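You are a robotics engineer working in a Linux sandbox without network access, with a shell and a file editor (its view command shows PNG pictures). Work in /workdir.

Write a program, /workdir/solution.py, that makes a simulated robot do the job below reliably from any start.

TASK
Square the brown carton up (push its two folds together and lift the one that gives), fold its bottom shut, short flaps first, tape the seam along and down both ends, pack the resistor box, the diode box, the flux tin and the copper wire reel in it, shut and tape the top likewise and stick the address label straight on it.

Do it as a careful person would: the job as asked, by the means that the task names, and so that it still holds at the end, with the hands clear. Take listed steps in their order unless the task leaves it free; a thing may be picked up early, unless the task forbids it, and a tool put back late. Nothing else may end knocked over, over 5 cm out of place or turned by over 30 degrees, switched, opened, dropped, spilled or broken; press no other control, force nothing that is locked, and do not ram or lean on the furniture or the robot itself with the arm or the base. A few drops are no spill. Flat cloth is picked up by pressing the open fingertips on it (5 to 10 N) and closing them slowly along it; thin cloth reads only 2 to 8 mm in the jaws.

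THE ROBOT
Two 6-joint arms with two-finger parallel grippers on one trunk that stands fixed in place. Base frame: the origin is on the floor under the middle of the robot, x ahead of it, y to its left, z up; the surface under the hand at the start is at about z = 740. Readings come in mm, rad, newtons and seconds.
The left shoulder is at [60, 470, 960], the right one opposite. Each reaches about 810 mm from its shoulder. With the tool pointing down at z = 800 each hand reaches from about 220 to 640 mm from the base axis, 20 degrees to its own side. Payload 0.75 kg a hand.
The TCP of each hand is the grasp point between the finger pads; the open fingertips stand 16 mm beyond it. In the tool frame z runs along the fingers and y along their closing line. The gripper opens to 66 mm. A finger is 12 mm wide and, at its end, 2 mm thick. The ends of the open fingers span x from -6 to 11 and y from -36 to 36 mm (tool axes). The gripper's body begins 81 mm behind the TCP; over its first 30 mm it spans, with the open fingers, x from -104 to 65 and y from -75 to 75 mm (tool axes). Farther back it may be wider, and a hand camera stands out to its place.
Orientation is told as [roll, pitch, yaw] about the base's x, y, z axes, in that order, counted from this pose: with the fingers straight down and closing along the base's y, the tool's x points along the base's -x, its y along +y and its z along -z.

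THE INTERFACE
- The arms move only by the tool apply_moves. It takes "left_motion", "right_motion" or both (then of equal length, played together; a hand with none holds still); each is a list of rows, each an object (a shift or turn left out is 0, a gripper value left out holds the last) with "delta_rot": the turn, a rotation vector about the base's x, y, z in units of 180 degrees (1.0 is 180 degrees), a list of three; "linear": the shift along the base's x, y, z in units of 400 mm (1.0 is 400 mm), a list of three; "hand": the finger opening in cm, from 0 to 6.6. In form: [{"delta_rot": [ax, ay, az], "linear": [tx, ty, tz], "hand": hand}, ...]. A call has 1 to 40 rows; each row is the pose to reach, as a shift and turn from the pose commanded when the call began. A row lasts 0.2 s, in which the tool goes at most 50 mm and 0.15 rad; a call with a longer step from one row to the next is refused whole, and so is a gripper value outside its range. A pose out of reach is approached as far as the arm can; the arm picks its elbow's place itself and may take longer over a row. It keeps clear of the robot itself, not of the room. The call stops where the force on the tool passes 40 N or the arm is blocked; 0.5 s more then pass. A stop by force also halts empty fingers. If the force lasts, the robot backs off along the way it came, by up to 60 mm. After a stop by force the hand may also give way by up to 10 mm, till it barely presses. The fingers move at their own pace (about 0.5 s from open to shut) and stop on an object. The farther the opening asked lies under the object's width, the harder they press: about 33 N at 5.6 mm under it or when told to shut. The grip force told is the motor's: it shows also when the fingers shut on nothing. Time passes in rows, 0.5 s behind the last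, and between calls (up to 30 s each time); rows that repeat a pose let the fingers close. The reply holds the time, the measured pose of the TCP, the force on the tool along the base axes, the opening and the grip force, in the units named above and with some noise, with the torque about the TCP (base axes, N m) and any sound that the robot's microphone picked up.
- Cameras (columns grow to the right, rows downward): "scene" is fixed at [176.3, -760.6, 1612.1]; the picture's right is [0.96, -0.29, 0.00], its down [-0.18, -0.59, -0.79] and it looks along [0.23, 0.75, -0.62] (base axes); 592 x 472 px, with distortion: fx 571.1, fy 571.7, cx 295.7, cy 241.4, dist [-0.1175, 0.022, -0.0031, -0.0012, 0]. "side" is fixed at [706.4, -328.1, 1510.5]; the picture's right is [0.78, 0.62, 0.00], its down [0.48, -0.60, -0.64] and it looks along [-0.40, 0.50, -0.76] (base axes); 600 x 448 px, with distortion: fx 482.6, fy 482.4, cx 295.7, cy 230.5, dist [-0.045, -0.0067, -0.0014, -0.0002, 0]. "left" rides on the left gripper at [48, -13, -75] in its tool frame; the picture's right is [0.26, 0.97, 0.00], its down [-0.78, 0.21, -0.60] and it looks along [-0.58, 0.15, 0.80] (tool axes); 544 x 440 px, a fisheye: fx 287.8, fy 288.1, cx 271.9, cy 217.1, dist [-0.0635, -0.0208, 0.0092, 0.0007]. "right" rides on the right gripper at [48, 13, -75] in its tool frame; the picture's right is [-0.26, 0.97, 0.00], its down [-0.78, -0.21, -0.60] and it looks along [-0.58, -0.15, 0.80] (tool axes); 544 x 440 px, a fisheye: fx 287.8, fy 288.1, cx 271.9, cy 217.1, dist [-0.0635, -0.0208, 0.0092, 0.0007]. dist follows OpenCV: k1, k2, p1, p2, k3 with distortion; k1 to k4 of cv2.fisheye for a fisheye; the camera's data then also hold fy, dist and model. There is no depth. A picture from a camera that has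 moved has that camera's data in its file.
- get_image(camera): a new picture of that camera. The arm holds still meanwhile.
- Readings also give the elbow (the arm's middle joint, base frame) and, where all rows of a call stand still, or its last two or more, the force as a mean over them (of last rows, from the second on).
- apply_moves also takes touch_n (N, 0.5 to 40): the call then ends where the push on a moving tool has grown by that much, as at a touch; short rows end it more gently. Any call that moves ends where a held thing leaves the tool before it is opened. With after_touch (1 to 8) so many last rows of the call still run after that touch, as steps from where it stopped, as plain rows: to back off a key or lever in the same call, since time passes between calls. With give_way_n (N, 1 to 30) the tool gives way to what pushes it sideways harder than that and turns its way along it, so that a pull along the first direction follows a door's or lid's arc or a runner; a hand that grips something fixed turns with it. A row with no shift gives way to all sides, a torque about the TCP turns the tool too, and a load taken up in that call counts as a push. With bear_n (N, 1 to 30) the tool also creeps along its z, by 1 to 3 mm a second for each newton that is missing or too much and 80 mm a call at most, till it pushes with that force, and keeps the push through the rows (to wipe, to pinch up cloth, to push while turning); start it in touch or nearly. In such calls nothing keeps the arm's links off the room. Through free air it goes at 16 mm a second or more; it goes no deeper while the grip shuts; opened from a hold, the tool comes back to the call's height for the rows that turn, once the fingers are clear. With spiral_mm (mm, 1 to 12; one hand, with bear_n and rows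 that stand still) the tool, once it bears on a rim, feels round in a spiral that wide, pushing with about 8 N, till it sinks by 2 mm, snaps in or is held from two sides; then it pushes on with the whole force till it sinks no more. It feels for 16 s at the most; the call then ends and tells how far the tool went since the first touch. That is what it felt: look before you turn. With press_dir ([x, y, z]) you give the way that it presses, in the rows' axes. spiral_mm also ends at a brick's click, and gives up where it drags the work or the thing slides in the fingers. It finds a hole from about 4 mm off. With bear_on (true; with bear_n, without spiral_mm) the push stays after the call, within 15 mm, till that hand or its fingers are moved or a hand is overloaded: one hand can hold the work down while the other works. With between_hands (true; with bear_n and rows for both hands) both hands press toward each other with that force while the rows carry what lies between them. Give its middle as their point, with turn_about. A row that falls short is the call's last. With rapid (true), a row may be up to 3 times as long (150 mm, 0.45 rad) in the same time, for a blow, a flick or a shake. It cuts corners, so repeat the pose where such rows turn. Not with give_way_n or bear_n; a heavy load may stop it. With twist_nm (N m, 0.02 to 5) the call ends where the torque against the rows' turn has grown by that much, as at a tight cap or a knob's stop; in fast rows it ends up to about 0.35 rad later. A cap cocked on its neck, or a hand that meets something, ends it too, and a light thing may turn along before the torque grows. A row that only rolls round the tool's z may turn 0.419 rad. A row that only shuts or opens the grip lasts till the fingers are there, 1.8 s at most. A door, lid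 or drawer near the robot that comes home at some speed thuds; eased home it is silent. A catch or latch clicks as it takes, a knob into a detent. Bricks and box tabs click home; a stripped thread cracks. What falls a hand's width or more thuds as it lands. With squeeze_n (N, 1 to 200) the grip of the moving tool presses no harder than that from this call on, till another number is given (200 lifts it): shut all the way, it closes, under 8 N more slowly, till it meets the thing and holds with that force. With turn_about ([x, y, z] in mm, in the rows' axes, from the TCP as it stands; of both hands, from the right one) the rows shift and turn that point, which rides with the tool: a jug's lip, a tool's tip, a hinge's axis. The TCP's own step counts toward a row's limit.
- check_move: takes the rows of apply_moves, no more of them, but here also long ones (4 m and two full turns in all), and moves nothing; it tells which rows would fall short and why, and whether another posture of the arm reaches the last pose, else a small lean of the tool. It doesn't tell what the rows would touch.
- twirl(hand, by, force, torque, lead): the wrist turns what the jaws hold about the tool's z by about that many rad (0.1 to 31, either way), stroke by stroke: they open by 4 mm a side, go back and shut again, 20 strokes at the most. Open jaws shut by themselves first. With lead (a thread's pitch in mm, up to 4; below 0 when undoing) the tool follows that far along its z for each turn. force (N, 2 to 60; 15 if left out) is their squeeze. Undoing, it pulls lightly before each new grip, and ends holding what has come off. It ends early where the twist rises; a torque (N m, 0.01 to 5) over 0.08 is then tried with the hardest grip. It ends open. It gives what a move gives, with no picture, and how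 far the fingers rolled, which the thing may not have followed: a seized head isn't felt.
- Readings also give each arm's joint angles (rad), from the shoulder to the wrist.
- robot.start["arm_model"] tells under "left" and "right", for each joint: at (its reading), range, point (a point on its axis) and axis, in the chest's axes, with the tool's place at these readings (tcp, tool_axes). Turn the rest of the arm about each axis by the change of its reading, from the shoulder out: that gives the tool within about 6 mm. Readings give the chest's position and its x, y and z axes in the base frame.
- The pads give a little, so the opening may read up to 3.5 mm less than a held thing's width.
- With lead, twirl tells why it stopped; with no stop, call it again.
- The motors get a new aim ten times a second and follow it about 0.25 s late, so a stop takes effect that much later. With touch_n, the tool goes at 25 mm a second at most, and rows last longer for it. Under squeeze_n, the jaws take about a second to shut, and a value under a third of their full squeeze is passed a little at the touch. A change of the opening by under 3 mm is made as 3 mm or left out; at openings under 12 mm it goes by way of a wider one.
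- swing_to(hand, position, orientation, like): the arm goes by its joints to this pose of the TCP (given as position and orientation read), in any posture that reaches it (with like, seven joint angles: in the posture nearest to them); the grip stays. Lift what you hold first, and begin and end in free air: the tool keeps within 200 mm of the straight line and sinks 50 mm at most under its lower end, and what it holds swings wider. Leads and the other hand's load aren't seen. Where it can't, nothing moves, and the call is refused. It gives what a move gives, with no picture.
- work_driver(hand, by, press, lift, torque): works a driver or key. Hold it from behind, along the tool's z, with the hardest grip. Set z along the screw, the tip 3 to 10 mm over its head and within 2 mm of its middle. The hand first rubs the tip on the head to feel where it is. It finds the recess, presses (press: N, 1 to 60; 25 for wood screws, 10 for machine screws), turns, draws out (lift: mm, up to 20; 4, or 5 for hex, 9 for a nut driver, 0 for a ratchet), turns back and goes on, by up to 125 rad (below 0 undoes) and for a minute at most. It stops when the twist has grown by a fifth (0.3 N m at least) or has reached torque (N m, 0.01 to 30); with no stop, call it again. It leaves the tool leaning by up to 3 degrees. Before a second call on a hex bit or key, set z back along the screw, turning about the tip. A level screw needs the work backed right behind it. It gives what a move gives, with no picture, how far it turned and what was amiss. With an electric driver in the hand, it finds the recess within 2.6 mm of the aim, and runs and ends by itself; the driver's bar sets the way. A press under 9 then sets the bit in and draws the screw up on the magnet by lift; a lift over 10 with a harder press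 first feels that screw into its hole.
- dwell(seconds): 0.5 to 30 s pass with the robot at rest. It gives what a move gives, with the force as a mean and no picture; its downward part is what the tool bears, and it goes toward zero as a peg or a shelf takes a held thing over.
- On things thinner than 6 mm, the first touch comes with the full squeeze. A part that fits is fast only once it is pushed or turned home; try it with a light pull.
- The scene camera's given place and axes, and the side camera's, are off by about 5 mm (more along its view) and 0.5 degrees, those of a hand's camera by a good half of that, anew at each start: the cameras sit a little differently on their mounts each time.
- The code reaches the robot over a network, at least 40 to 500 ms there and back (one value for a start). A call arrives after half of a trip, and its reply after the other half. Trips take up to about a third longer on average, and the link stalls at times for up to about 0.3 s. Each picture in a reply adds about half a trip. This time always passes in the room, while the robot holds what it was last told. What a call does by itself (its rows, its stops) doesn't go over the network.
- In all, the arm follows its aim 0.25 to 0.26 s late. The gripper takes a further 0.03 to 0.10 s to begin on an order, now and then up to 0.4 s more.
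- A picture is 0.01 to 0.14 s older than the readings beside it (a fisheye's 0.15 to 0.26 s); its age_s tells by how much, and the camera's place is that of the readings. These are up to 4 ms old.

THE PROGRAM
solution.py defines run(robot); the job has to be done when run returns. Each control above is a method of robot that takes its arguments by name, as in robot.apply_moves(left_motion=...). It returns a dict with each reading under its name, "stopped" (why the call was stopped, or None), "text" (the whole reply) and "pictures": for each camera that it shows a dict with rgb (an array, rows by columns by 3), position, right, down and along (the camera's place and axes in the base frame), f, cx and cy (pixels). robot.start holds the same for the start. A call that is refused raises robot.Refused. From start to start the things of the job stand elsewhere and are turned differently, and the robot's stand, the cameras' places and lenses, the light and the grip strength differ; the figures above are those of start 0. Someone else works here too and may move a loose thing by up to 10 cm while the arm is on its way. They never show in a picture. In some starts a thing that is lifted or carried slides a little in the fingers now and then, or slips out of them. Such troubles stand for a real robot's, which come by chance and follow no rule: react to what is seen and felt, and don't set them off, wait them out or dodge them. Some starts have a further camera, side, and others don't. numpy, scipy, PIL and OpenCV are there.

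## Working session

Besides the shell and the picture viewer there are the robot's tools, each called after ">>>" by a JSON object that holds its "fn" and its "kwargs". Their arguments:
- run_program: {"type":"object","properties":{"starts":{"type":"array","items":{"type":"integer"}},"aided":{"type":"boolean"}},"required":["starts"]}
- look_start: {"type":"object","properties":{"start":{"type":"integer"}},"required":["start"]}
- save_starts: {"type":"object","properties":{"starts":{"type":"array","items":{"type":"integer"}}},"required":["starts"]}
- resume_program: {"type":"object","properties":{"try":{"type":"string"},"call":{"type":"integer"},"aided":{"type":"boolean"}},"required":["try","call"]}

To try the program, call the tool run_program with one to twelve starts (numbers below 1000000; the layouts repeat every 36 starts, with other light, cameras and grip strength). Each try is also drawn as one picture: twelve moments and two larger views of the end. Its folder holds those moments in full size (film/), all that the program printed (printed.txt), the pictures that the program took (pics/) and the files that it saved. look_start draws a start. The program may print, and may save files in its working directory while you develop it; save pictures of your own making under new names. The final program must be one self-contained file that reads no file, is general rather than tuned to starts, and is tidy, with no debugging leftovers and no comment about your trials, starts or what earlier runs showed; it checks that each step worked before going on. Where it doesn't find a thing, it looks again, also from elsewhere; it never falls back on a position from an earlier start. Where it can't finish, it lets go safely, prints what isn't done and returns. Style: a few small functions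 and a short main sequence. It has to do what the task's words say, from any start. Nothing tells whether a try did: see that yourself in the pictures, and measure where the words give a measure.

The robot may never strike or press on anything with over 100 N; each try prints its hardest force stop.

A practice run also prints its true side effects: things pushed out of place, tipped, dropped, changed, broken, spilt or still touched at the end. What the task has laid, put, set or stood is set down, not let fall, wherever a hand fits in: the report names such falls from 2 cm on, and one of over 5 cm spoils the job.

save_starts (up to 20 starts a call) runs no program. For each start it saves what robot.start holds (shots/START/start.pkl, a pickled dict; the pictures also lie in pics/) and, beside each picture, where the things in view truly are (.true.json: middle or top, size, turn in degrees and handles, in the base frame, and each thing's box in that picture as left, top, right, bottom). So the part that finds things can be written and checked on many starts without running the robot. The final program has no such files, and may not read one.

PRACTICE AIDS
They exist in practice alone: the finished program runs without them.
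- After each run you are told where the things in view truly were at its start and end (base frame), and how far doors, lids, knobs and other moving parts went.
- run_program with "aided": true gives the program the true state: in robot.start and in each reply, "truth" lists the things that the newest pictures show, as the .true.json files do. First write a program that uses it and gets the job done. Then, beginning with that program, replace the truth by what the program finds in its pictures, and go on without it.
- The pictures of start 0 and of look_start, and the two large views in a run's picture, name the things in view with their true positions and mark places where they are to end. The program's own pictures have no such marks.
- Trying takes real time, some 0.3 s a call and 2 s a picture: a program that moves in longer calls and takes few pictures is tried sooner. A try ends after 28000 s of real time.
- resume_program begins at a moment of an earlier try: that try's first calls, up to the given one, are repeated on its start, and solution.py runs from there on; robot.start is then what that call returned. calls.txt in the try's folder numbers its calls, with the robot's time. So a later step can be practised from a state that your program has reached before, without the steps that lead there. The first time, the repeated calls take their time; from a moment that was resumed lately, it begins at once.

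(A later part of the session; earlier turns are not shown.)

```bash
cd /workdir && sed -n 470,912p src/p4_steps.py
```

```text
@step('fold the short flaps', tries=4)
def fold_shorts(g):
    box = find_carton(g)
    if min(box.shape['near'], box.shape['far']) < 45:
        push_shorts(g, box)
    for seconds, flap in itertools.product((5, 30), ('far', 'near')):
        if find_carton(g).shape[flap] < 87:
            crease(g, flap, seconds)
    box = find_carton(g)
    require(min(box.shape['near'], box.shape['far']) > 82, 'they spring back')


@step('fold the long flaps')
def fold_longs(g):
    box = find_carton(g)

    def station(angle, off):
        radius = np.interp(angle, (0, 90), (62, 46))
        return {LEFT: on_flap(box, 'left', angle, off, aim(-90, 28), radius, -45),
                RIGHT: on_flap(box, 'right', angle, off, aim(62, 62), radius, -45)}

    fold(g, station, min(box.shape['left'], box.shape['right']), 100, 60)
    expect(g, left=47, right=47)
    box = find_carton(g)
    require(min(box.shape['left'], box.shape['right']) > 38, 'they spring back')


# ---------------------------------------------------------------- moving the carton about

def on_wall(hand, box, roll, lean, inward):
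    """Both fingertips on a long wall, their line rolled in it, the tool leaning up off its normal."""
    R = turn(Y, roll) @ aim(-90 * SIDE[hand], 90 - lean)
    return box.pose((0, SIDE[hand] * (79 - inward + 5.5 * sin(lean)), 0), R, vec(3.5, 0, 16))


def squeeze(g, box, force):
    g.left.push, g.right.push = -force * box.R[:, 1], force * box.R[:, 1]


def sidestep(box, y, yaw):
    """The carton moved square to its long walls till its middle is at y, and turned."""
    way = turn(Z, (box.yaw + yaw) / 2) @ Y
    return Place(box.p + way * (y - box.p[1]) / way[1], yaw, **box.shape)


def shove(g, box, goal):
    """Push the carton to the right by its left wall."""
    def pose(place, inward):
        return raised(on_wall(LEFT, place, 0, 50, inward), 10)

    g.travel({LEFT: raised(pose(box, -35), 90)}, OPEN)
    g.left.go(pose(box, -20), exact=True)
    g.left.go(pose(box, 0), pose(goal, 0), mm=7, hold=1)
    g.left.go(pose(goal, -25), raised(pose(goal, -40), 90), mm=15)
    g.carton = goal


def steer(g, box, goal):
    """Lead the carton between both hands."""
    def station(place, inward, up=10):
        return raised({LEFT: on_wall(LEFT, place, 15, 50, inward),
                       RIGHT: on_wall(RIGHT, place, -place.yaw, 50, inward)}, up)

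    g.travel(station(box, -35, 100), OPEN)
    g.go(station(box, -20), exact=True)
    squeeze(g, box, 3)
    g.go(station(box, 1), station(goal, 1), mm=6, rad=0.04, hold=1)
    squeeze(g, box, 0)
    g.go(station(goal, -25), station(goal, -45, 110), mm=15)
    g.carton = goal


def sweep(g, box, goal, wall, side):
    """Push the carton to one side by a wall at that y, reaching down from above."""
    def pose(place, back, z):
        R = aim(-90, -8 if side > 0 else 20)
        return place.pose((0, wall - side * back, z), R, vec(9 if side > 0 else -2, 0, 16))

    g.travel({LEFT: pose(box, 30, 150)}, OPEN)
    g.left.go(pose(box, 22, 70), exact=True)
    g.left.go(pose(box, 16, 28), pose(box, 0, 28), pose(goal, 0, 28), mm=9, hold=1)
    g.left.go(pose(goal, 22, 40), pose(goal, 30, 150), mm=15)
    g.carton = goal


def nudge(g, box, way):
    """Push the carton along its length by an end wall."""
    end = -np.sign(way)

    def pose(out, z):
        return box.pose((end * (114 + out), 0, z), aim(90 + 90 * end, 15), vec(-2, 0, 16))

    g.travel({LEFT: pose(35, 140)}, OPEN)
    g.left.go(pose(20, 60), exact=True)
    g.left.go(pose(14, 15), pose(0, 15), pose(-abs(way), 15), mm=8, hold=1)
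    g.left.go(pose(25 - abs(way), 30), pose(40 - abs(way), 140), mm=15)
    g.carton = box.shifted(way)


@step('set the carton straight', tries=4)
def line_up(g):
    box = find_carton(g)
    if box.p[1] > 215:
        shove(g, box, sidestep(box, 195, box.yaw))
        box = find_carton(g)
    ahead = sidestep(box, 186, 35).p[0] - 378
    if abs(ahead) > 11:
        nudge(g, box, -ahead * cos((box.yaw + 35) / 2))
        box = find_carton(g)
    if abs(box.p[1] - 186) > 10 or abs(box.yaw - 35) > 4:
        steer(g, box, sidestep(box, 186, 35))
        box = find_carton(g)
    require(abs(box.p[1] - 186) < 14 and abs(box.yaw - 35) < 6, 'it does not follow')


@step('tip the carton over')
def tip_over(g):
    """Pinch the carton by its long walls and roll it onto an end wall, its open top to the robot."""
    box = find_carton(g)
    if box.shape['lie'] == 'on end':
        return
    if abs(box.yaw) > 6:
        steer(g, box, sidestep(box, 200, 0))
    box = find_carton(g).shifted(-20, 0, 14)
    keys = np.array([(*box.p, box.yaw, 0), (*box.p + 20 * Z, box.yaw, 0), (410, 200, 962, 0, 10),
                     (410, 200, 962, 0, 75), (410, 200, 910, 0, 90), (410, 200, 872, 0, 90)])

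    def station(key, inward, up=0):
        return {hand: on_wall(hand, Place(key[:3] + up * Z, key[3]), key[4], 5 - key[4] / 18, inward)
                for hand in HANDS}

    g.travel(station(keys[0], -30))
    g.go(station(keys[0], -12), width={LEFT: OPEN, RIGHT: 0}, hold=2, exact=True)
    squeeze(g, box, 8)
    g.go(station(keys[0], 3), mm=4, hold=2)
    g.go(*[station(a + (b - a) * t, 3) for a, b in zip(keys, keys[1:]) for t in (1 / 3, 2 / 3, 1)],
         mm=8, rad=0.06, hold=1)
    squeeze(g, box, 0)
    g.carton = carton_at((396, 200, 854), 0, lie='on end', closed=True, shear=87)
    g.go(station(keys[-1], -15), mm=4)
    g.go(station(keys[-1], -60, 160))
    require(find_carton(g).shape['lie'] == 'on end', 'it has slipped back')


@step('stand the carton on its bottom')
def stand_on_bottom(g):
    if find_carton(g).shape['lie'] == 'on end':
        stand_up(g, vec(-96, 0, 112), 10, carton_at((385, 182, 792.5), 32, closed=True, shear=92), 0)
        unclamp(g, g.left)
    require(find_carton(g).shape['lie'] == 'standing', 'it has slipped back')


# ---------------------------------------------------------------- packing

@step('open the long flaps wide')
def splay(g):
    box = find_carton(g)

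    def station(angle, off):
        return {LEFT: on_flap(box, 'left', angle, -off, aim(0, -10), 56),
                RIGHT: on_flap(box, 'right', angle, -off, aim(5, 45), 56)}

    start = max(box.shape['left'], box.shape['right'])
    g.travel(raised(station(start, 28), 70), 0)
    g.go(raised(station(start, 28), 35), exact=True)
    g.go(station(start, 25), *[station(angle, 3) for angle in np.linspace(start, -100, 11)], mm=6, hold=10)
    g.go(station(-70, 8), station(-50, 8), raised(station(-40, 20), 70), mm=10)
    expect(g, left=-50, right=-50)
    box = find_carton(g)
    require(max(box.shape['left'], box.shape['right']) < -40, 'they spring back')


@step('move the open carton')
def haul(g, y, yaw):
    box = find_carton(g)
    side = np.sign(y - box.p[1])
    sweep(g, box, sidestep(box, y, yaw), 75 * side, side)
    require(abs(find_carton(g).p[1] - y) < 15, 'it does not follow')


# Each good's place along the carton, out of the short flaps' sweep, and the long wall that it goes to.
SLOTS = dict(zip(GOODS, ((-34, -1), (34, -1), (-40, 1), (27, 1))))


def pack(g, name):
    (length, width, height), (x, side), box = GOODS[name], SLOTS[name], find_carton(g)
    pick(g, g.left, name)
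    tip = x, side * (76 - length / 2 + (length - width) / 3), 748 + height - 14 - box.p[2]
    set_down(g.left, box.pose(tip, turn(Y, -10 * np.sign(x)) @ aim(90 * side - 12 * (side > 0), 20)), 190)
    expect(g)


@step('pack the goods', tries=6)
def pack_goods(g):
    def room(name):
        return min(best_grasp(LEFT, g.known[name], obstacles(g, name))[0], 2)

    while unpacked(g):
        find_goods(g)
        name = max(g.known, key=room)
        if room(name) < 0:
            park(g, name)
        pack(g, name)


def pack_all(g):
    splay(g)
    haul(g, 285, 5)
    pack_goods(g)
    haul(g, 184, 30)


# ---------------------------------------------------------------- taping

def hold_down(g, box):
    """Press both long flaps shut with the right hand's open fingertips."""
    pose = box.pose((-20, 0, 55), aim(25, 45), vec(7, 0, 16))
    g.travel({RIGHT: raised(pose, 80)}, 65)
    g.right.go(raised(pose, 55), exact=True)
    g.right.go(raised(pose, 2), mm=8)
    g.right.go(raised(pose, -3), push=(0, 0, -14), hold=3)
    g.holding.add(RIGHT)
    expect(g, left=90, right=90)


def gun_arc(gun):
    """The poses that raise the gun on its nose. If it lies on its face, the hand is spun round."""
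    face = gun.shape['face']
    return [gun.pose(vec(138, -19 * face, -29) + turn(Y, slope) @ (-226, 0, 37),
                     aim(0, np.interp(slope, (10, 50), (0, 20)), 90 - 90 * face), np.zeros(3))
            for slope in (0, 10, 20, 30, 40, 50, 60, 68)]


def rake(g, point, way):
    """Bear down on what lies at a point, however high it is, and draw it along."""
    R = aim(-90, -25)
    g.left.travel(at(point - 160 * R[:, 2], R), 0)
    g.left.go(at(point - 70 * R[:, 2], R), exact=True)
    for rows in ([0] * 28, [0] * 10 + list(np.linspace(0, 1, 15))):
        g.call('apply_moves', left_motion=[{'linear': list(way * t / 400)} for t in rows], bear_n=10)
    g.left.anchor()
    g.left.rise(950)


def reach_gun(g):
    """Find the gun. If it has fallen on its edge or against something, rake it to where it can be raised."""
    wall = g.gun_home.p + 190 * Y, np.eye(3), vec(900, 100, 900)
    for x, y in ((0, -1), (0, -1), (-1, 0), (0, 1), (0, -1), (0, 0)):
        with contextlib.suppress(Setback):
            if all(clearance(hand_balls(pose, 45), [wall] + g.blocks) > 0 and leeway(inverse(LEFT, pose)) > 0
                   for pose in gun_arc(find_gun(g))):
                return g.gun
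        roll = find_roll(g).p
        way = (g.gun_home.point(40, -50, 0) - roll) * (0.5, 0.5, 0) + vec(x, y, 0) * 45
        rake(g, np.minimum(roll, g.gun_home.p + (300, 55, 100)), way)
        g.gun = Place(roll + way - 40 * X, 0)
    raise Unfinished('pick the fallen tape gun up')


def take_gun(g):
    """Grip the handle, raise the gun on its nose and let it swing in the jaws till it hangs down."""
    arm, ((p, R), *arc) = g.left, gun_arc(reach_gun(g))
    g.travel({LEFT: (p + (0, -20, 168), R)}, 45)
    arm.go(raised((p, R), 29), exact=True)
    arm.go((p, R), mm=10, exact=True)
    arm.grip(0)
    require(17 < arm.width() < 27, 'the handle is not in the fingers')
    arm.weight = 3
    arm.go(*arc, mm=15)
    arm.weight, g.grip = 4.5, hanging(88)
    turning = joint_path([inverse(LEFT, raised(arc[-1], 50)), inverse(LEFT, (vec(480, 500, 1100), aim(-15, 20)))], 0.3)
    arm.go(raised(arc[-1], 50), *[forward(LEFT, q) for q in turning], (vec(440, 400, 1190), aim(-55, 35)), mm=20)
    tilt = 56
    for _ in range(4):
        arm.go((vec(440, 400, 1200), aim(-55, tilt)), mm=20, hold=2)
        arm.go((vec(470, 380, 1190), aim(-63, tilt - 24)), mm=20, exact=True)
        angle = find_gun_in_hand(g)[0]
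        if angle > 118:
            return
        tilt += min(123 - angle, 12)
    raise Setback('the tape gun does not swing round')


def put_gun_back(g):
    """Set the gun on its nose and lay it down where it was first taken from."""
    arm, home = g.left, g.gun_home
    if g.grip is None or arm.width() < 15:
        g.grip = None
        return
    with contextlib.suppress(Setback):
        arm.rise(1000, g.grip[1])
    g.gun = home
    arm.go((vec(440, 400, 1190), aim(-45, g.grip[0] - 87)), mm=20)
    with contextlib.suppress(Setback):
        find_gun_in_hand(g)
    angle, roller = g.grip
    reach, steep = gun_axes(angle).T @ (roller - TIP), max(76, angle - 47)

    def pose(slope, up=0):
        tip = vec(160, -51, up - 29) + turn(Y, slope) @ (vec(-11, 0, 29) - reach)
        return home.pose(np.maximum(tip, (-200, -200, -20)), aim(0, (angle - steep) * min(1, slope / 60)))

    arm.go(pose(steep, 100), pose(steep, 25), mm=20, exact=True)
    arm.weight = 1
    arm.go(pose(steep, -4), mm=6, hold=2)
    arm.go(*[pose(slope, -4 * (slope > 40)) for slope in (70, 60, 50, 35, 20, 10, 0)], mm=8, hold=1)
    arm.weight, g.grip = 0, None
    arm.grip(45)
    arm.shift(0, -10, 150)


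def is_home(g):
    with contextlib.suppress(Setback):
        gun, home = find_gun(g), g.gun_home
        return gun.shape == home.shape and norm(gun.p - home.p) < 30 and abs(gun.yaw - home.yaw) < 18
    return False


@step('put the tape gun back')
def return_gun(g):
    put_gun_back(g)
    if not is_home(g):
        take_gun(g)
        put_gun_back(g)
        require(is_home(g), 'it is not where it was')


def roll_tape(g, box):
    """One pass: up the far wall, along the seam and down the near wall, then cut."""
    arm, top = g.left, box.shifted(z=55)

    def pose(x, z, lean, y=0):
        """The roller's place from the middle of the top, and the gun's lean."""
        angle, roller = g.grip
        return top.pose((x, y, z), turn(Y, lean) @ np.array([-Z, X, -Y]).T @ gun_axes(angle).T, roller)

    def roll(*points, **options):
        g.sounds = ''
        arm.go(*[pose(*point) for point in points], **options)
        return g.sounds.count('rip')

    def roll_wall(end, lean, heights, rips):
        """Press harder each time till the tape is heard; the gun yields, so the roller runs 20 mm lower than told."""
        for depth in (44, 54, 64):
            rips -= roll(*[(end * (125 - depth), z + 20, lean) for z in heights], mm=3.5, hold=2)
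            if rips <= 0:
                return

    arm.lever = g.grip[1]
    roll((145, 20, 17, 100), (140, -35, 17, 45), (135, -50, 17), mm=20, exact=True)
    find_gun_in_hand(g)
    roll((120, -52, 17), mm=5)
    roll_wall(1, 17, (-58, -58, -58, -8), 3)
    roll((90, 30, 15), (84, 31, 14), (74, 18, 14), mm=3.5, hold=1)
    laid = roll((72, 9, 14), push=(0, 0, -10), mm=4, hold=3) + roll((30, 9, 10), mm=5, hold=1)
    require(laid >= 2, 'the tape does not catch')
    side = top.pose((-20, -60, 0), aim(55, 48))
    g.right.shift(z=25, push=(0, 0, 0))
    g.right.go(raised(side, 25), width=20, exact=True)
    g.right.go(raised(side, 2), mm=6)
    g.right.go(raised(side, -3), push=(0, 0, -16), hold=3)
    roll((-40, 9, -5), (-112, 9, -18), mm=5, hold=1)
    roll((-122, 16, -30), (-138, 8, -56), push=(0, 0, 0), mm=5, hold=1)
    roll((-138, -5, -56), exact=True)
    find_gun_in_hand(g)
    roll((-120, -5, -56), mm=4)
    roll_wall(-1, -56, (-14, -14, -14, -56), 1)
    roll((-105, -48, -38), mm=4, rad=0.04, hold=2)
    roll((-150, -45, -38), mm=5, hold=1)
    roll((-160, 35, -33), mm=8)
    roll((-140, 85, -20, 40), mm=15)
    arm.lever = TIP


@step('tape the seam', tries=5)
def tape(g):
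    if g.carton.shape['left'] == 90 and not len(untaped(g)):
        return
    line_up(g)
    hold_down(g, g.carton)
    box = find_carton(g)
    take_gun(g)
    roll_tape(g, box)
    g.right.shift(0, -30, 60, push=(0, 0, 0))
    g.holding.clear()
    g.right.travel(REST[RIGHT])
    return_gun(g)
    expect(g)
    require(not len(untaped(g)), 'the tape does not cover the seam and both ends')


def shut(g):
    fold_shorts(g)
    fold_longs(g)
    tape(g)


# ---------------------------------------------------------------- the label

def label_pose(label, back=0, x=0, z=0):
    """The right hand's flat pinch on the free end of a label, at a slant to its length."""
    slant, tilt = label.shape['slant'], np.interp(z, (70, 100), (20, 10))
    return label.pose((x - 42 - back * cos(slant), -15 - back * sin(slant), z), turn(Y, tilt) @ aim(slant, 90, -90))


def take_label(g, label):
    g.travel({})
    g.right.swing(label_pose(label, 64, 0, 120), -1)
    g.right.go(label_pose(label, 53, 0, 15), width=24, exact=True)
    g.right.go(label_pose(label, 31, 0, 3), mm=6, exact=True)
    g.right.go(label_pose(label), mm=5, exact=True)
    g.right.grip(0)
    g.right.go(*[label_pose(label, 0, x, z) for x, z in ((-5, 8), (-12, 25), (-25, 50), (-40, 90), (-40, 130))], mm=6)


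def lay_label(g, spot):
    """Lower the label till its far end sticks, hold that down, let go and press the near end."""
    def finger(x, z):
        return spot.pose((x, 0, z), aim(-80, 10))

    g.right.go(label_pose(spot, 0, 12, 95), label_pose(spot, 0, 12, 70), exact=True)
    g.right.go(*[label_pose(spot, 0, x, z) for x, z in ((12, 55), (8, 40), (4, 25), (1, 12), (0, 8))], mm=4, hold=1)
    g.left.travel(finger(25, 100), 40)
    g.left.go(finger(25, 25), exact=True)
    g.left.go(finger(25, -2), push=(0, 0, -8), mm=5, hold=3)
    g.right.grip(12)
    g.right.go(label_pose(spot, 39, 0, 8), mm=4)
    g.right.go(label_pose(spot, 108, 0, 60), label_pose(spot, 135, 0, 140))
    g.left.go(finger(25, 15), finger(-35, 15), push=(0, 0, 0))
    g.left.go(finger(-35, -2), push=(0, 0, -8), mm=5, hold=3)
    g.left.go(finger(-35, 100), push=(0, 0, 0))
    g.right.swing(REST[RIGHT], 1)


@step('stick the label on')
def stick_label(g):
    box, label = find_carton(g), find_label(g)
    slant = min(45, np.interp(label.p[1], (-40, 40), (17, 45)) - label.yaw)
    take_label(g, label.shifted(slant=slant))
    lay_label(g, box.shifted(0, -32, 54, slant=slant))
    if abs(find_stuck_label(g).yaw - box.yaw) > 8:
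        raise Unfinished('stick the label on straight')
```

```bash
cd /workdir && cat src/p2_camera.py src/p3_find.py src/p3c_look.py
```

```text
# ---------------------------------------------------------------- the hand cameras

class View:
    """A picture of a hand's camera, with the place that it was truly taken from."""

    def __init__(self, hand, q, picture):
        self.hand, self.q, self.rgb = hand, q, picture['rgb']
        self.focal, self.centre = vec(picture['f'], picture['fy']), vec(picture['cx'], picture['cy'])
        self.lens = vec(*picture['dist'])
        axes = Rotation.from_matrix(np.transpose([picture[k] for k in ('right', 'down', 'along')]))
        p, R = forward(hand, q)
        self.on_tool = R.T @ (picture['position'] - p), R.T @ axes.as_matrix()

    def correct(self, offsets, mount):
        p, R = self.tool = forward(self.hand, self.q + offsets)
        self.p = p + R @ (self.on_tool[0] + mount[:3])
        self.R = R @ cv2.Rodrigues(mount[3:])[0] @ self.on_tool[1]
        return self

    def pixels(self, points):
        c = (points - self.p) @ self.R
        out = np.hypot(c[..., 0], c[..., 1]) + 1e-9
        angle = np.minimum(np.arctan2(out, c[..., 2]), 1.4)
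        bent = angle * np.polyval([*self.lens[::-1], 1], angle * angle)
        return c[..., :2] * (bent / out)[..., None] * self.focal + self.centre

    def rays(self, pixels):
        """Unit directions in the camera's axes."""
        flat = cv2.fisheye.undistortPoints(((pixels - self.centre) / self.focal)[None], np.eye(3), self.lens)[0]
        rays = np.c_[flat, np.ones(len(flat))]
        return rays / norm(rays)[:, None]


def photograph(arm):
    arm.rig.wait(0.5)
    arm.rig.call('get_image', camera=arm.hand)
    return View(arm.hand, arm.joints(), arm.rig.last['pictures'][arm.hand]).correct(arm.offsets, arm.mount)


def features(view):
    grey = cv2.cvtColor(view.rgb, cv2.COLOR_RGB2GRAY)
    keys, looks = cv2.SIFT_create(contrastThreshold=0.012).detectAndCompute(grey, None)
    uv, size = np.array([k.pt for k in keys]) - 0.25, np.array([k.size for k in keys])
    u, v = uv.round().astype(int).T
    good = (cv2.blur(grey, (5, 5))[v, u] > 0.3 * np.percentile(grey, 80)) & (size < 14)
    good &= norm(uv - view.centre) < 262
    return uv[good], np.sqrt(looks / looks.sum(1, keepdims=True))[good], size[good]


def matches(views):
    """For each spot seen in two views: the views' numbers, its two rays and its weight."""
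    found, rows = [features(view) for view in views], []
    for (i, (uv_i, looks_i, size_i)), (j, (uv_j, looks_j, size_j)) in itertools.combinations(enumerate(found), 2):
        unlike = 1 - looks_i @ looks_j.T
        best, (first, second) = unlike.argmin(1), np.sort(unlike, 1)[:, :2].T
        good = (unlike.argmin(0)[best] == np.arange(len(best))) & (first < 0.6 * second)
        a = np.flatnonzero(good & (norm(uv_i - uv_j[best]) > 4))
        if len(a):
            weight = 1 / (1 + len(a) / 60) / (1 + (size_i[a] ** 2 + size_j[best[a]] ** 2) / 64)
            rows.append((np.full(len(a), i), np.full(len(a), j), views[i].rays(uv_i[a]),
                         views[j].rays(uv_j[best[a]]), weight))
    return [np.concatenate(column) for column in zip(*rows)]


# How far off an arm's joints and its camera's place and axes are expected to be.
ERROR_SCALE = np.r_[np.radians([1.2, 1.2, 1.2, 3, 2, 4]), [2.5] * 3, [0.004] * 3]


def fit_errors(views):
    """The errors of both arms that make the rays to each spot meet, and the share that do."""
    i, j, ray_i, ray_j, weight = matches(views)

    def misses(x):
        errors = dict(zip(HANDS, x.reshape(2, 12) * ERROR_SCALE))
        for view in views:
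            view.correct(*np.split(errors[view.hand], 2))
        p, R = np.array([view.p for view in views]), np.array([view.R for view in views])
        a, b, base = np.einsum('nij,nj->ni', R[i], ray_i), np.einsum('nij,nj->ni', R[j], ray_j), p[j] - p[i]
        across, level = np.cross(base, a), (a * b).sum(1)
        depth = (base * (a - level[:, None] * b)).sum(1) / (1 - level ** 2 + 1e-9)
        return (across * b).sum(1) / np.hypot(norm(across), norm(np.cross(base, b))), depth

    x = np.zeros(24)
    for scale in np.r_[np.geomspace(0.06, 0.002, 10), [0.002] * 3]:
        miss, depth = misses(x)
        J = np.transpose([misses(x + 1e-3 * step)[0] - miss for step in np.eye(24)]) / 1e-3
        w = weight * (depth > 60) * (depth < 1200) * (scale / (scale ** 2 + miss ** 2)) ** 2
        x -= np.linalg.solve(J.T @ (J * w[:, None]) + np.eye(24), J.T @ (w * miss) + x)
    return x.reshape(2, 12) * ERROR_SCALE, (abs(misses(x)[0]) < 0.003).mean()


# Tool poses (x, y, z, heading, tilt, spin) that show the table in many postures of each arm.
CALIBRATION = {
    RIGHT: [(300, -60, 1020, 20, 5, 0), (440, -60, 900, 0, -10, -15), (260, 100, 910, 0, 30, -70),
            (380, -30, 970, 40, 50, -90), (460, -120, 1030, 105, 65, 105), (250, 150, 920, 85, 50, 65),
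            (320, -160, 980, 65, 70, 105), (280, 40, 920, 0, 70, 110), (280, -180, 910, 25, 50, 20)],
    LEFT: [(330, 420, 1050, 0, 0, 0), (330, 220, 1050, -20, 5, 0), (520, 430, 990, -130, 35, -105),
           (460, 40, 910, -80, 25, 55), (250, 50, 910, 10, 50, -95), (390, 160, 910, -25, 55, -100),
           (320, 40, 1040, 35, 55, 100), (410, 250, 920, -45, 55, 100), (330, 440, 1010, -50, 55, 100),
           (260, 110, 940, -75, 40, -35), (280, 460, 1130, -15, 45, 110)]}


# ---------------------------------------------------------------- the shapes of the things

GOODS = {'resistor box': (84, 50, 30), 'diode box': (66, 44, 28), 'flux tin': (51, 51, 26),
         'copper wire reel': (52, 52, 32)}
# For each flap: the outward normal of its wall, and how far out and up its hinge is.
HINGES = {'near': (-X, 110, 47), 'far': (X, 110, 47), 'right': (-Y, 75, 51), 'left': (Y, 75, 51)}
# How the standing carton is turned in each of its other ways to lie.
LIES = {'standing': np.eye(3), 'on end': turn(Y, -90), 'lying': turn(Y, -90) @ turn(Z, -90)}


def carton_at(p, yaw, **shape):
    """The flaps' angles are those at its upper end; closed tells of the other end."""
    return Place(p, yaw, **{'lie': 'standing', 'shear': 90, 'closed': False, **dict.fromkeys(HINGES, 0), **shape})


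FLAT_SHAPE = carton_at((0, 0, 0), 0, lie='lying', shear=2).shape


def beside(box, hand):
    """The frame of a square carton that shares the long wall on this side with a sheared one."""
    shear = box.shape['shear']
    return box.shifted(SIDE[hand] * 75 * cos(shear), SIDE[hand] * 75 * (sin(shear) - 1))


def carton_plates(shape):
    """The walls and flaps as blocks (middle, axes, half sizes) in the carton's frame."""
    across, lie, plates = vec(cos(shape['shear']), sin(shape['shear']), 0), LIES[shape['lie']], []
    for flap, (outward, reach, height) in HINGES.items():
        if outward[0]:
            middle, along, half = outward * reach, across * outward[0], 75
        else:
            middle, along, half = across * reach * outward[1], -X * outward[1], 110
        normal = np.cross(along, Z)
        middle = middle + 2 * normal
        plates.append((middle, np.c_[along, Z, normal], vec(half, height, 2)))
        for end, angle in ((1, shape[flap]), (-1, 90 * shape['closed'])):
            R = turn(along, -end * angle) @ np.c_[along, Z, normal]
            plates.append((middle + end * (height * Z + 38 * R[:, 1]), R, vec(half - 1, 38, 2)))
    return [(lie @ p, lie @ R, half) for p, R, half in plates]


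CORNERS = np.array(list(itertools.product((-1, 1), repeat=3)))
EDGES = np.array([pair for pair in itertools.combinations(CORNERS, 2) if norm(pair[0] - pair[1]) == 2])


def edges_of(blocks):
    """The two ends of each edge of the blocks."""
    return np.vstack([p + EDGES * half @ R.T for p, R, half in blocks])


def block_of(thing):
    if 'size' in thing.shape:
        return thing.p, thing.R, vec(*thing.shape['size']) / 2
    corners = edges_of(carton_plates(thing.shape)).reshape(-1, 3)
    return thing.point(*(corners.max(0) + corners.min(0)) / 2), thing.R, np.ptp(corners, axis=0) / 2


def outline(good, margin):
    """Points round a good's footprint."""
    length, width, _ = good.shape['size']
    angles = np.arange(0, 360, 15)
    ring = np.c_[cos(angles), sin(angles), 0 * angles]
    if length > width:
        ring /= abs(ring).max(1, keepdims=True)
    return good.p + ring * (length / 2 + margin, width / 2 + margin, 0) @ good.R.T


def gun_axes(angle):
    """The gun's axes in the tool frame when it has swung by an angle in the jaws."""
    return turn(Y, angle) @ DOWN


def hanging(angle, slid=(0, 0, 0)):
    """The grip on the gun: the angle that it has swung by, and its roller in the tool frame."""
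    return angle, gun_axes(angle) @ (vec(234, -34, 0) + slid)


# ---------------------------------------------------------------- looking for things

CAMERA, CLEAR_SIGHT = vec(48, 0, -75), turn(Y, -14) @ Z


def viewpoint(arm, point, distance, heading, tilt):
    """A free pose, near the one wished for, whose camera has the point clear of the fingers."""
    room = arm.gauge()

    def pose(way):
        return at(point, aim(heading + way[0], tilt + way[1]), CAMERA + (distance + way[2]) * CLEAR_SIGHT)

    ways = itertools.product((0, -15, 15, -30, 30), (0, -10, 10, 20), (0, 50))
    return pose(max(ways, key=lambda way: min(room(inverse(arm.hand, pose(way))), 35) - norm(way) / 8))


def look(arm):
    return prepare(photograph(arm), arm.blind, arm.table)


def looks(g, sights):
    """Pictures of the free hands from their sights, and then from elsewhere, as long as asked for."""
    for shift in (0, 30, -30):
        hands = [hand for hand in sights if hand not in g.holding]
        for hand in hands:
            point, distance, heading, tilt = sights[hand]
            pose = viewpoint(g.arms[hand], point, distance + abs(shift), heading + shift, tilt)
            g.arms[hand].travel(pose, OPEN)
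        yield [look(g.arms[hand]) for hand in hands]


def first_found(name, fit, attempts):
    for views in attempts:
        place = fit(views)
        if place is not None:
            return place
    raise Setback(f'the {name} is not to be seen')


def survey(g):
    """Looks at the right part of the table; the last one serves as long as nothing is touched."""
    if g.survey:
        yield g.survey
    for g.survey in looks(g, {LEFT: (vec(480, 130, TABLE), 430, -50, 10), RIGHT: (vec(410, -20, TABLE), 380, 45, 0)}):
        yield g.survey


def find_good(g, name, arm=None):
    close = [[look(arm)]] if arm else []
    g.known[name] = first_found(name, lambda views: fit_good(g, name, views), itertools.chain(close, survey(g)))
    return g.known[name]


def find_goods(g):
    for name in g.known:
        find_good(g, name)


def unpacked(g):
    """Strike off the goods that are seen in the carton, and return the rest."""
    views = next(looks(g, {LEFT: (find_carton(g).point(0, 0, -20), 260, -40, 0)}))
    g.known = {name: good for name, good in g.known.items() if not fit_packed(g, name, views)}
    return g.known


def find_label(g):
    """Look toward the label, and once more if it was not in the middle of the picture."""
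    for _ in range(2):
        point = g.label.p if g.label else vec(555, 0, TABLE + 75)
        g.label = first_found('label', lambda views: fit_label(g, views), looks(g, {RIGHT: (point, 300, 45, 20)}))
        if norm(g.label.p - point) < 25:
            break
    return g.label


def find_stuck_label(g):
    sights = {LEFT: (g.carton.point(0, -30, 55), 270, -50, 0)}
    return first_found('label', lambda views: fit_stuck(g, views), looks(g, sights))


def find_gun(g):
    point = (g.gun.p if g.gun else vec(450, 560, 770)) - (45, 30, 0)
    g.gun = first_found('tape gun', lambda views: fit_gun(g, views), looks(g, {LEFT: (point, 330, 15, 5)}))
    return g.gun


def find_roll(g):
    sights = {LEFT: (g.gun_home.point(20, -50, 0), 430, 15, 0)}
    return first_found('tape gun', lambda views: fit_roll(g, views), looks(g, sights))


def find_gun_in_hand(g):
    views = (prepare(photograph(g.left), g.left.blind & False, g.left.table) for _ in range(2))
    g.grip = first_found('tape gun', lambda view: fit_grip(g, view), views)
    return g.grip


def find_carton(g):
    """Refine the carton as it is expected, unless it was seen and not touched since."""
    if g.carton is None or g.carton is not g.seen:
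        point = block_of(g.carton)[0] if g.carton else vec(450, 280, TABLE)
        flat = g.carton is None or g.carton.shape['shear'] < 10
        sights = {LEFT: (point, 430, -75, 5 if flat else 25), RIGHT: (point, 450 if flat else 400, 60, 32)}
        enough = (views for views in itertools.accumulate(looks(g, sights)) if len(views) > 1)
        g.carton = g.seen = first_found('carton', lambda views: fit_carton(g, views), enough)
    return g.carton


def untaped(g):
    """The spots of the seam, from the far wall to the near one, that no picture shows tape on."""
    box, bare = find_carton(g), np.ones(len(SEAM), bool)
    sights = {LEFT: (box.point(90, 0, 40), 270, box.yaw - 150, 25), RIGHT: (box.point(-90, 0, 40), 330, 45, 35)}
    for views in itertools.islice(looks(g, sights), 2):
        bare &= ~tape_seen(box, views)
        if not bare.any():
            break
    return np.flatnonzero(bare)
```

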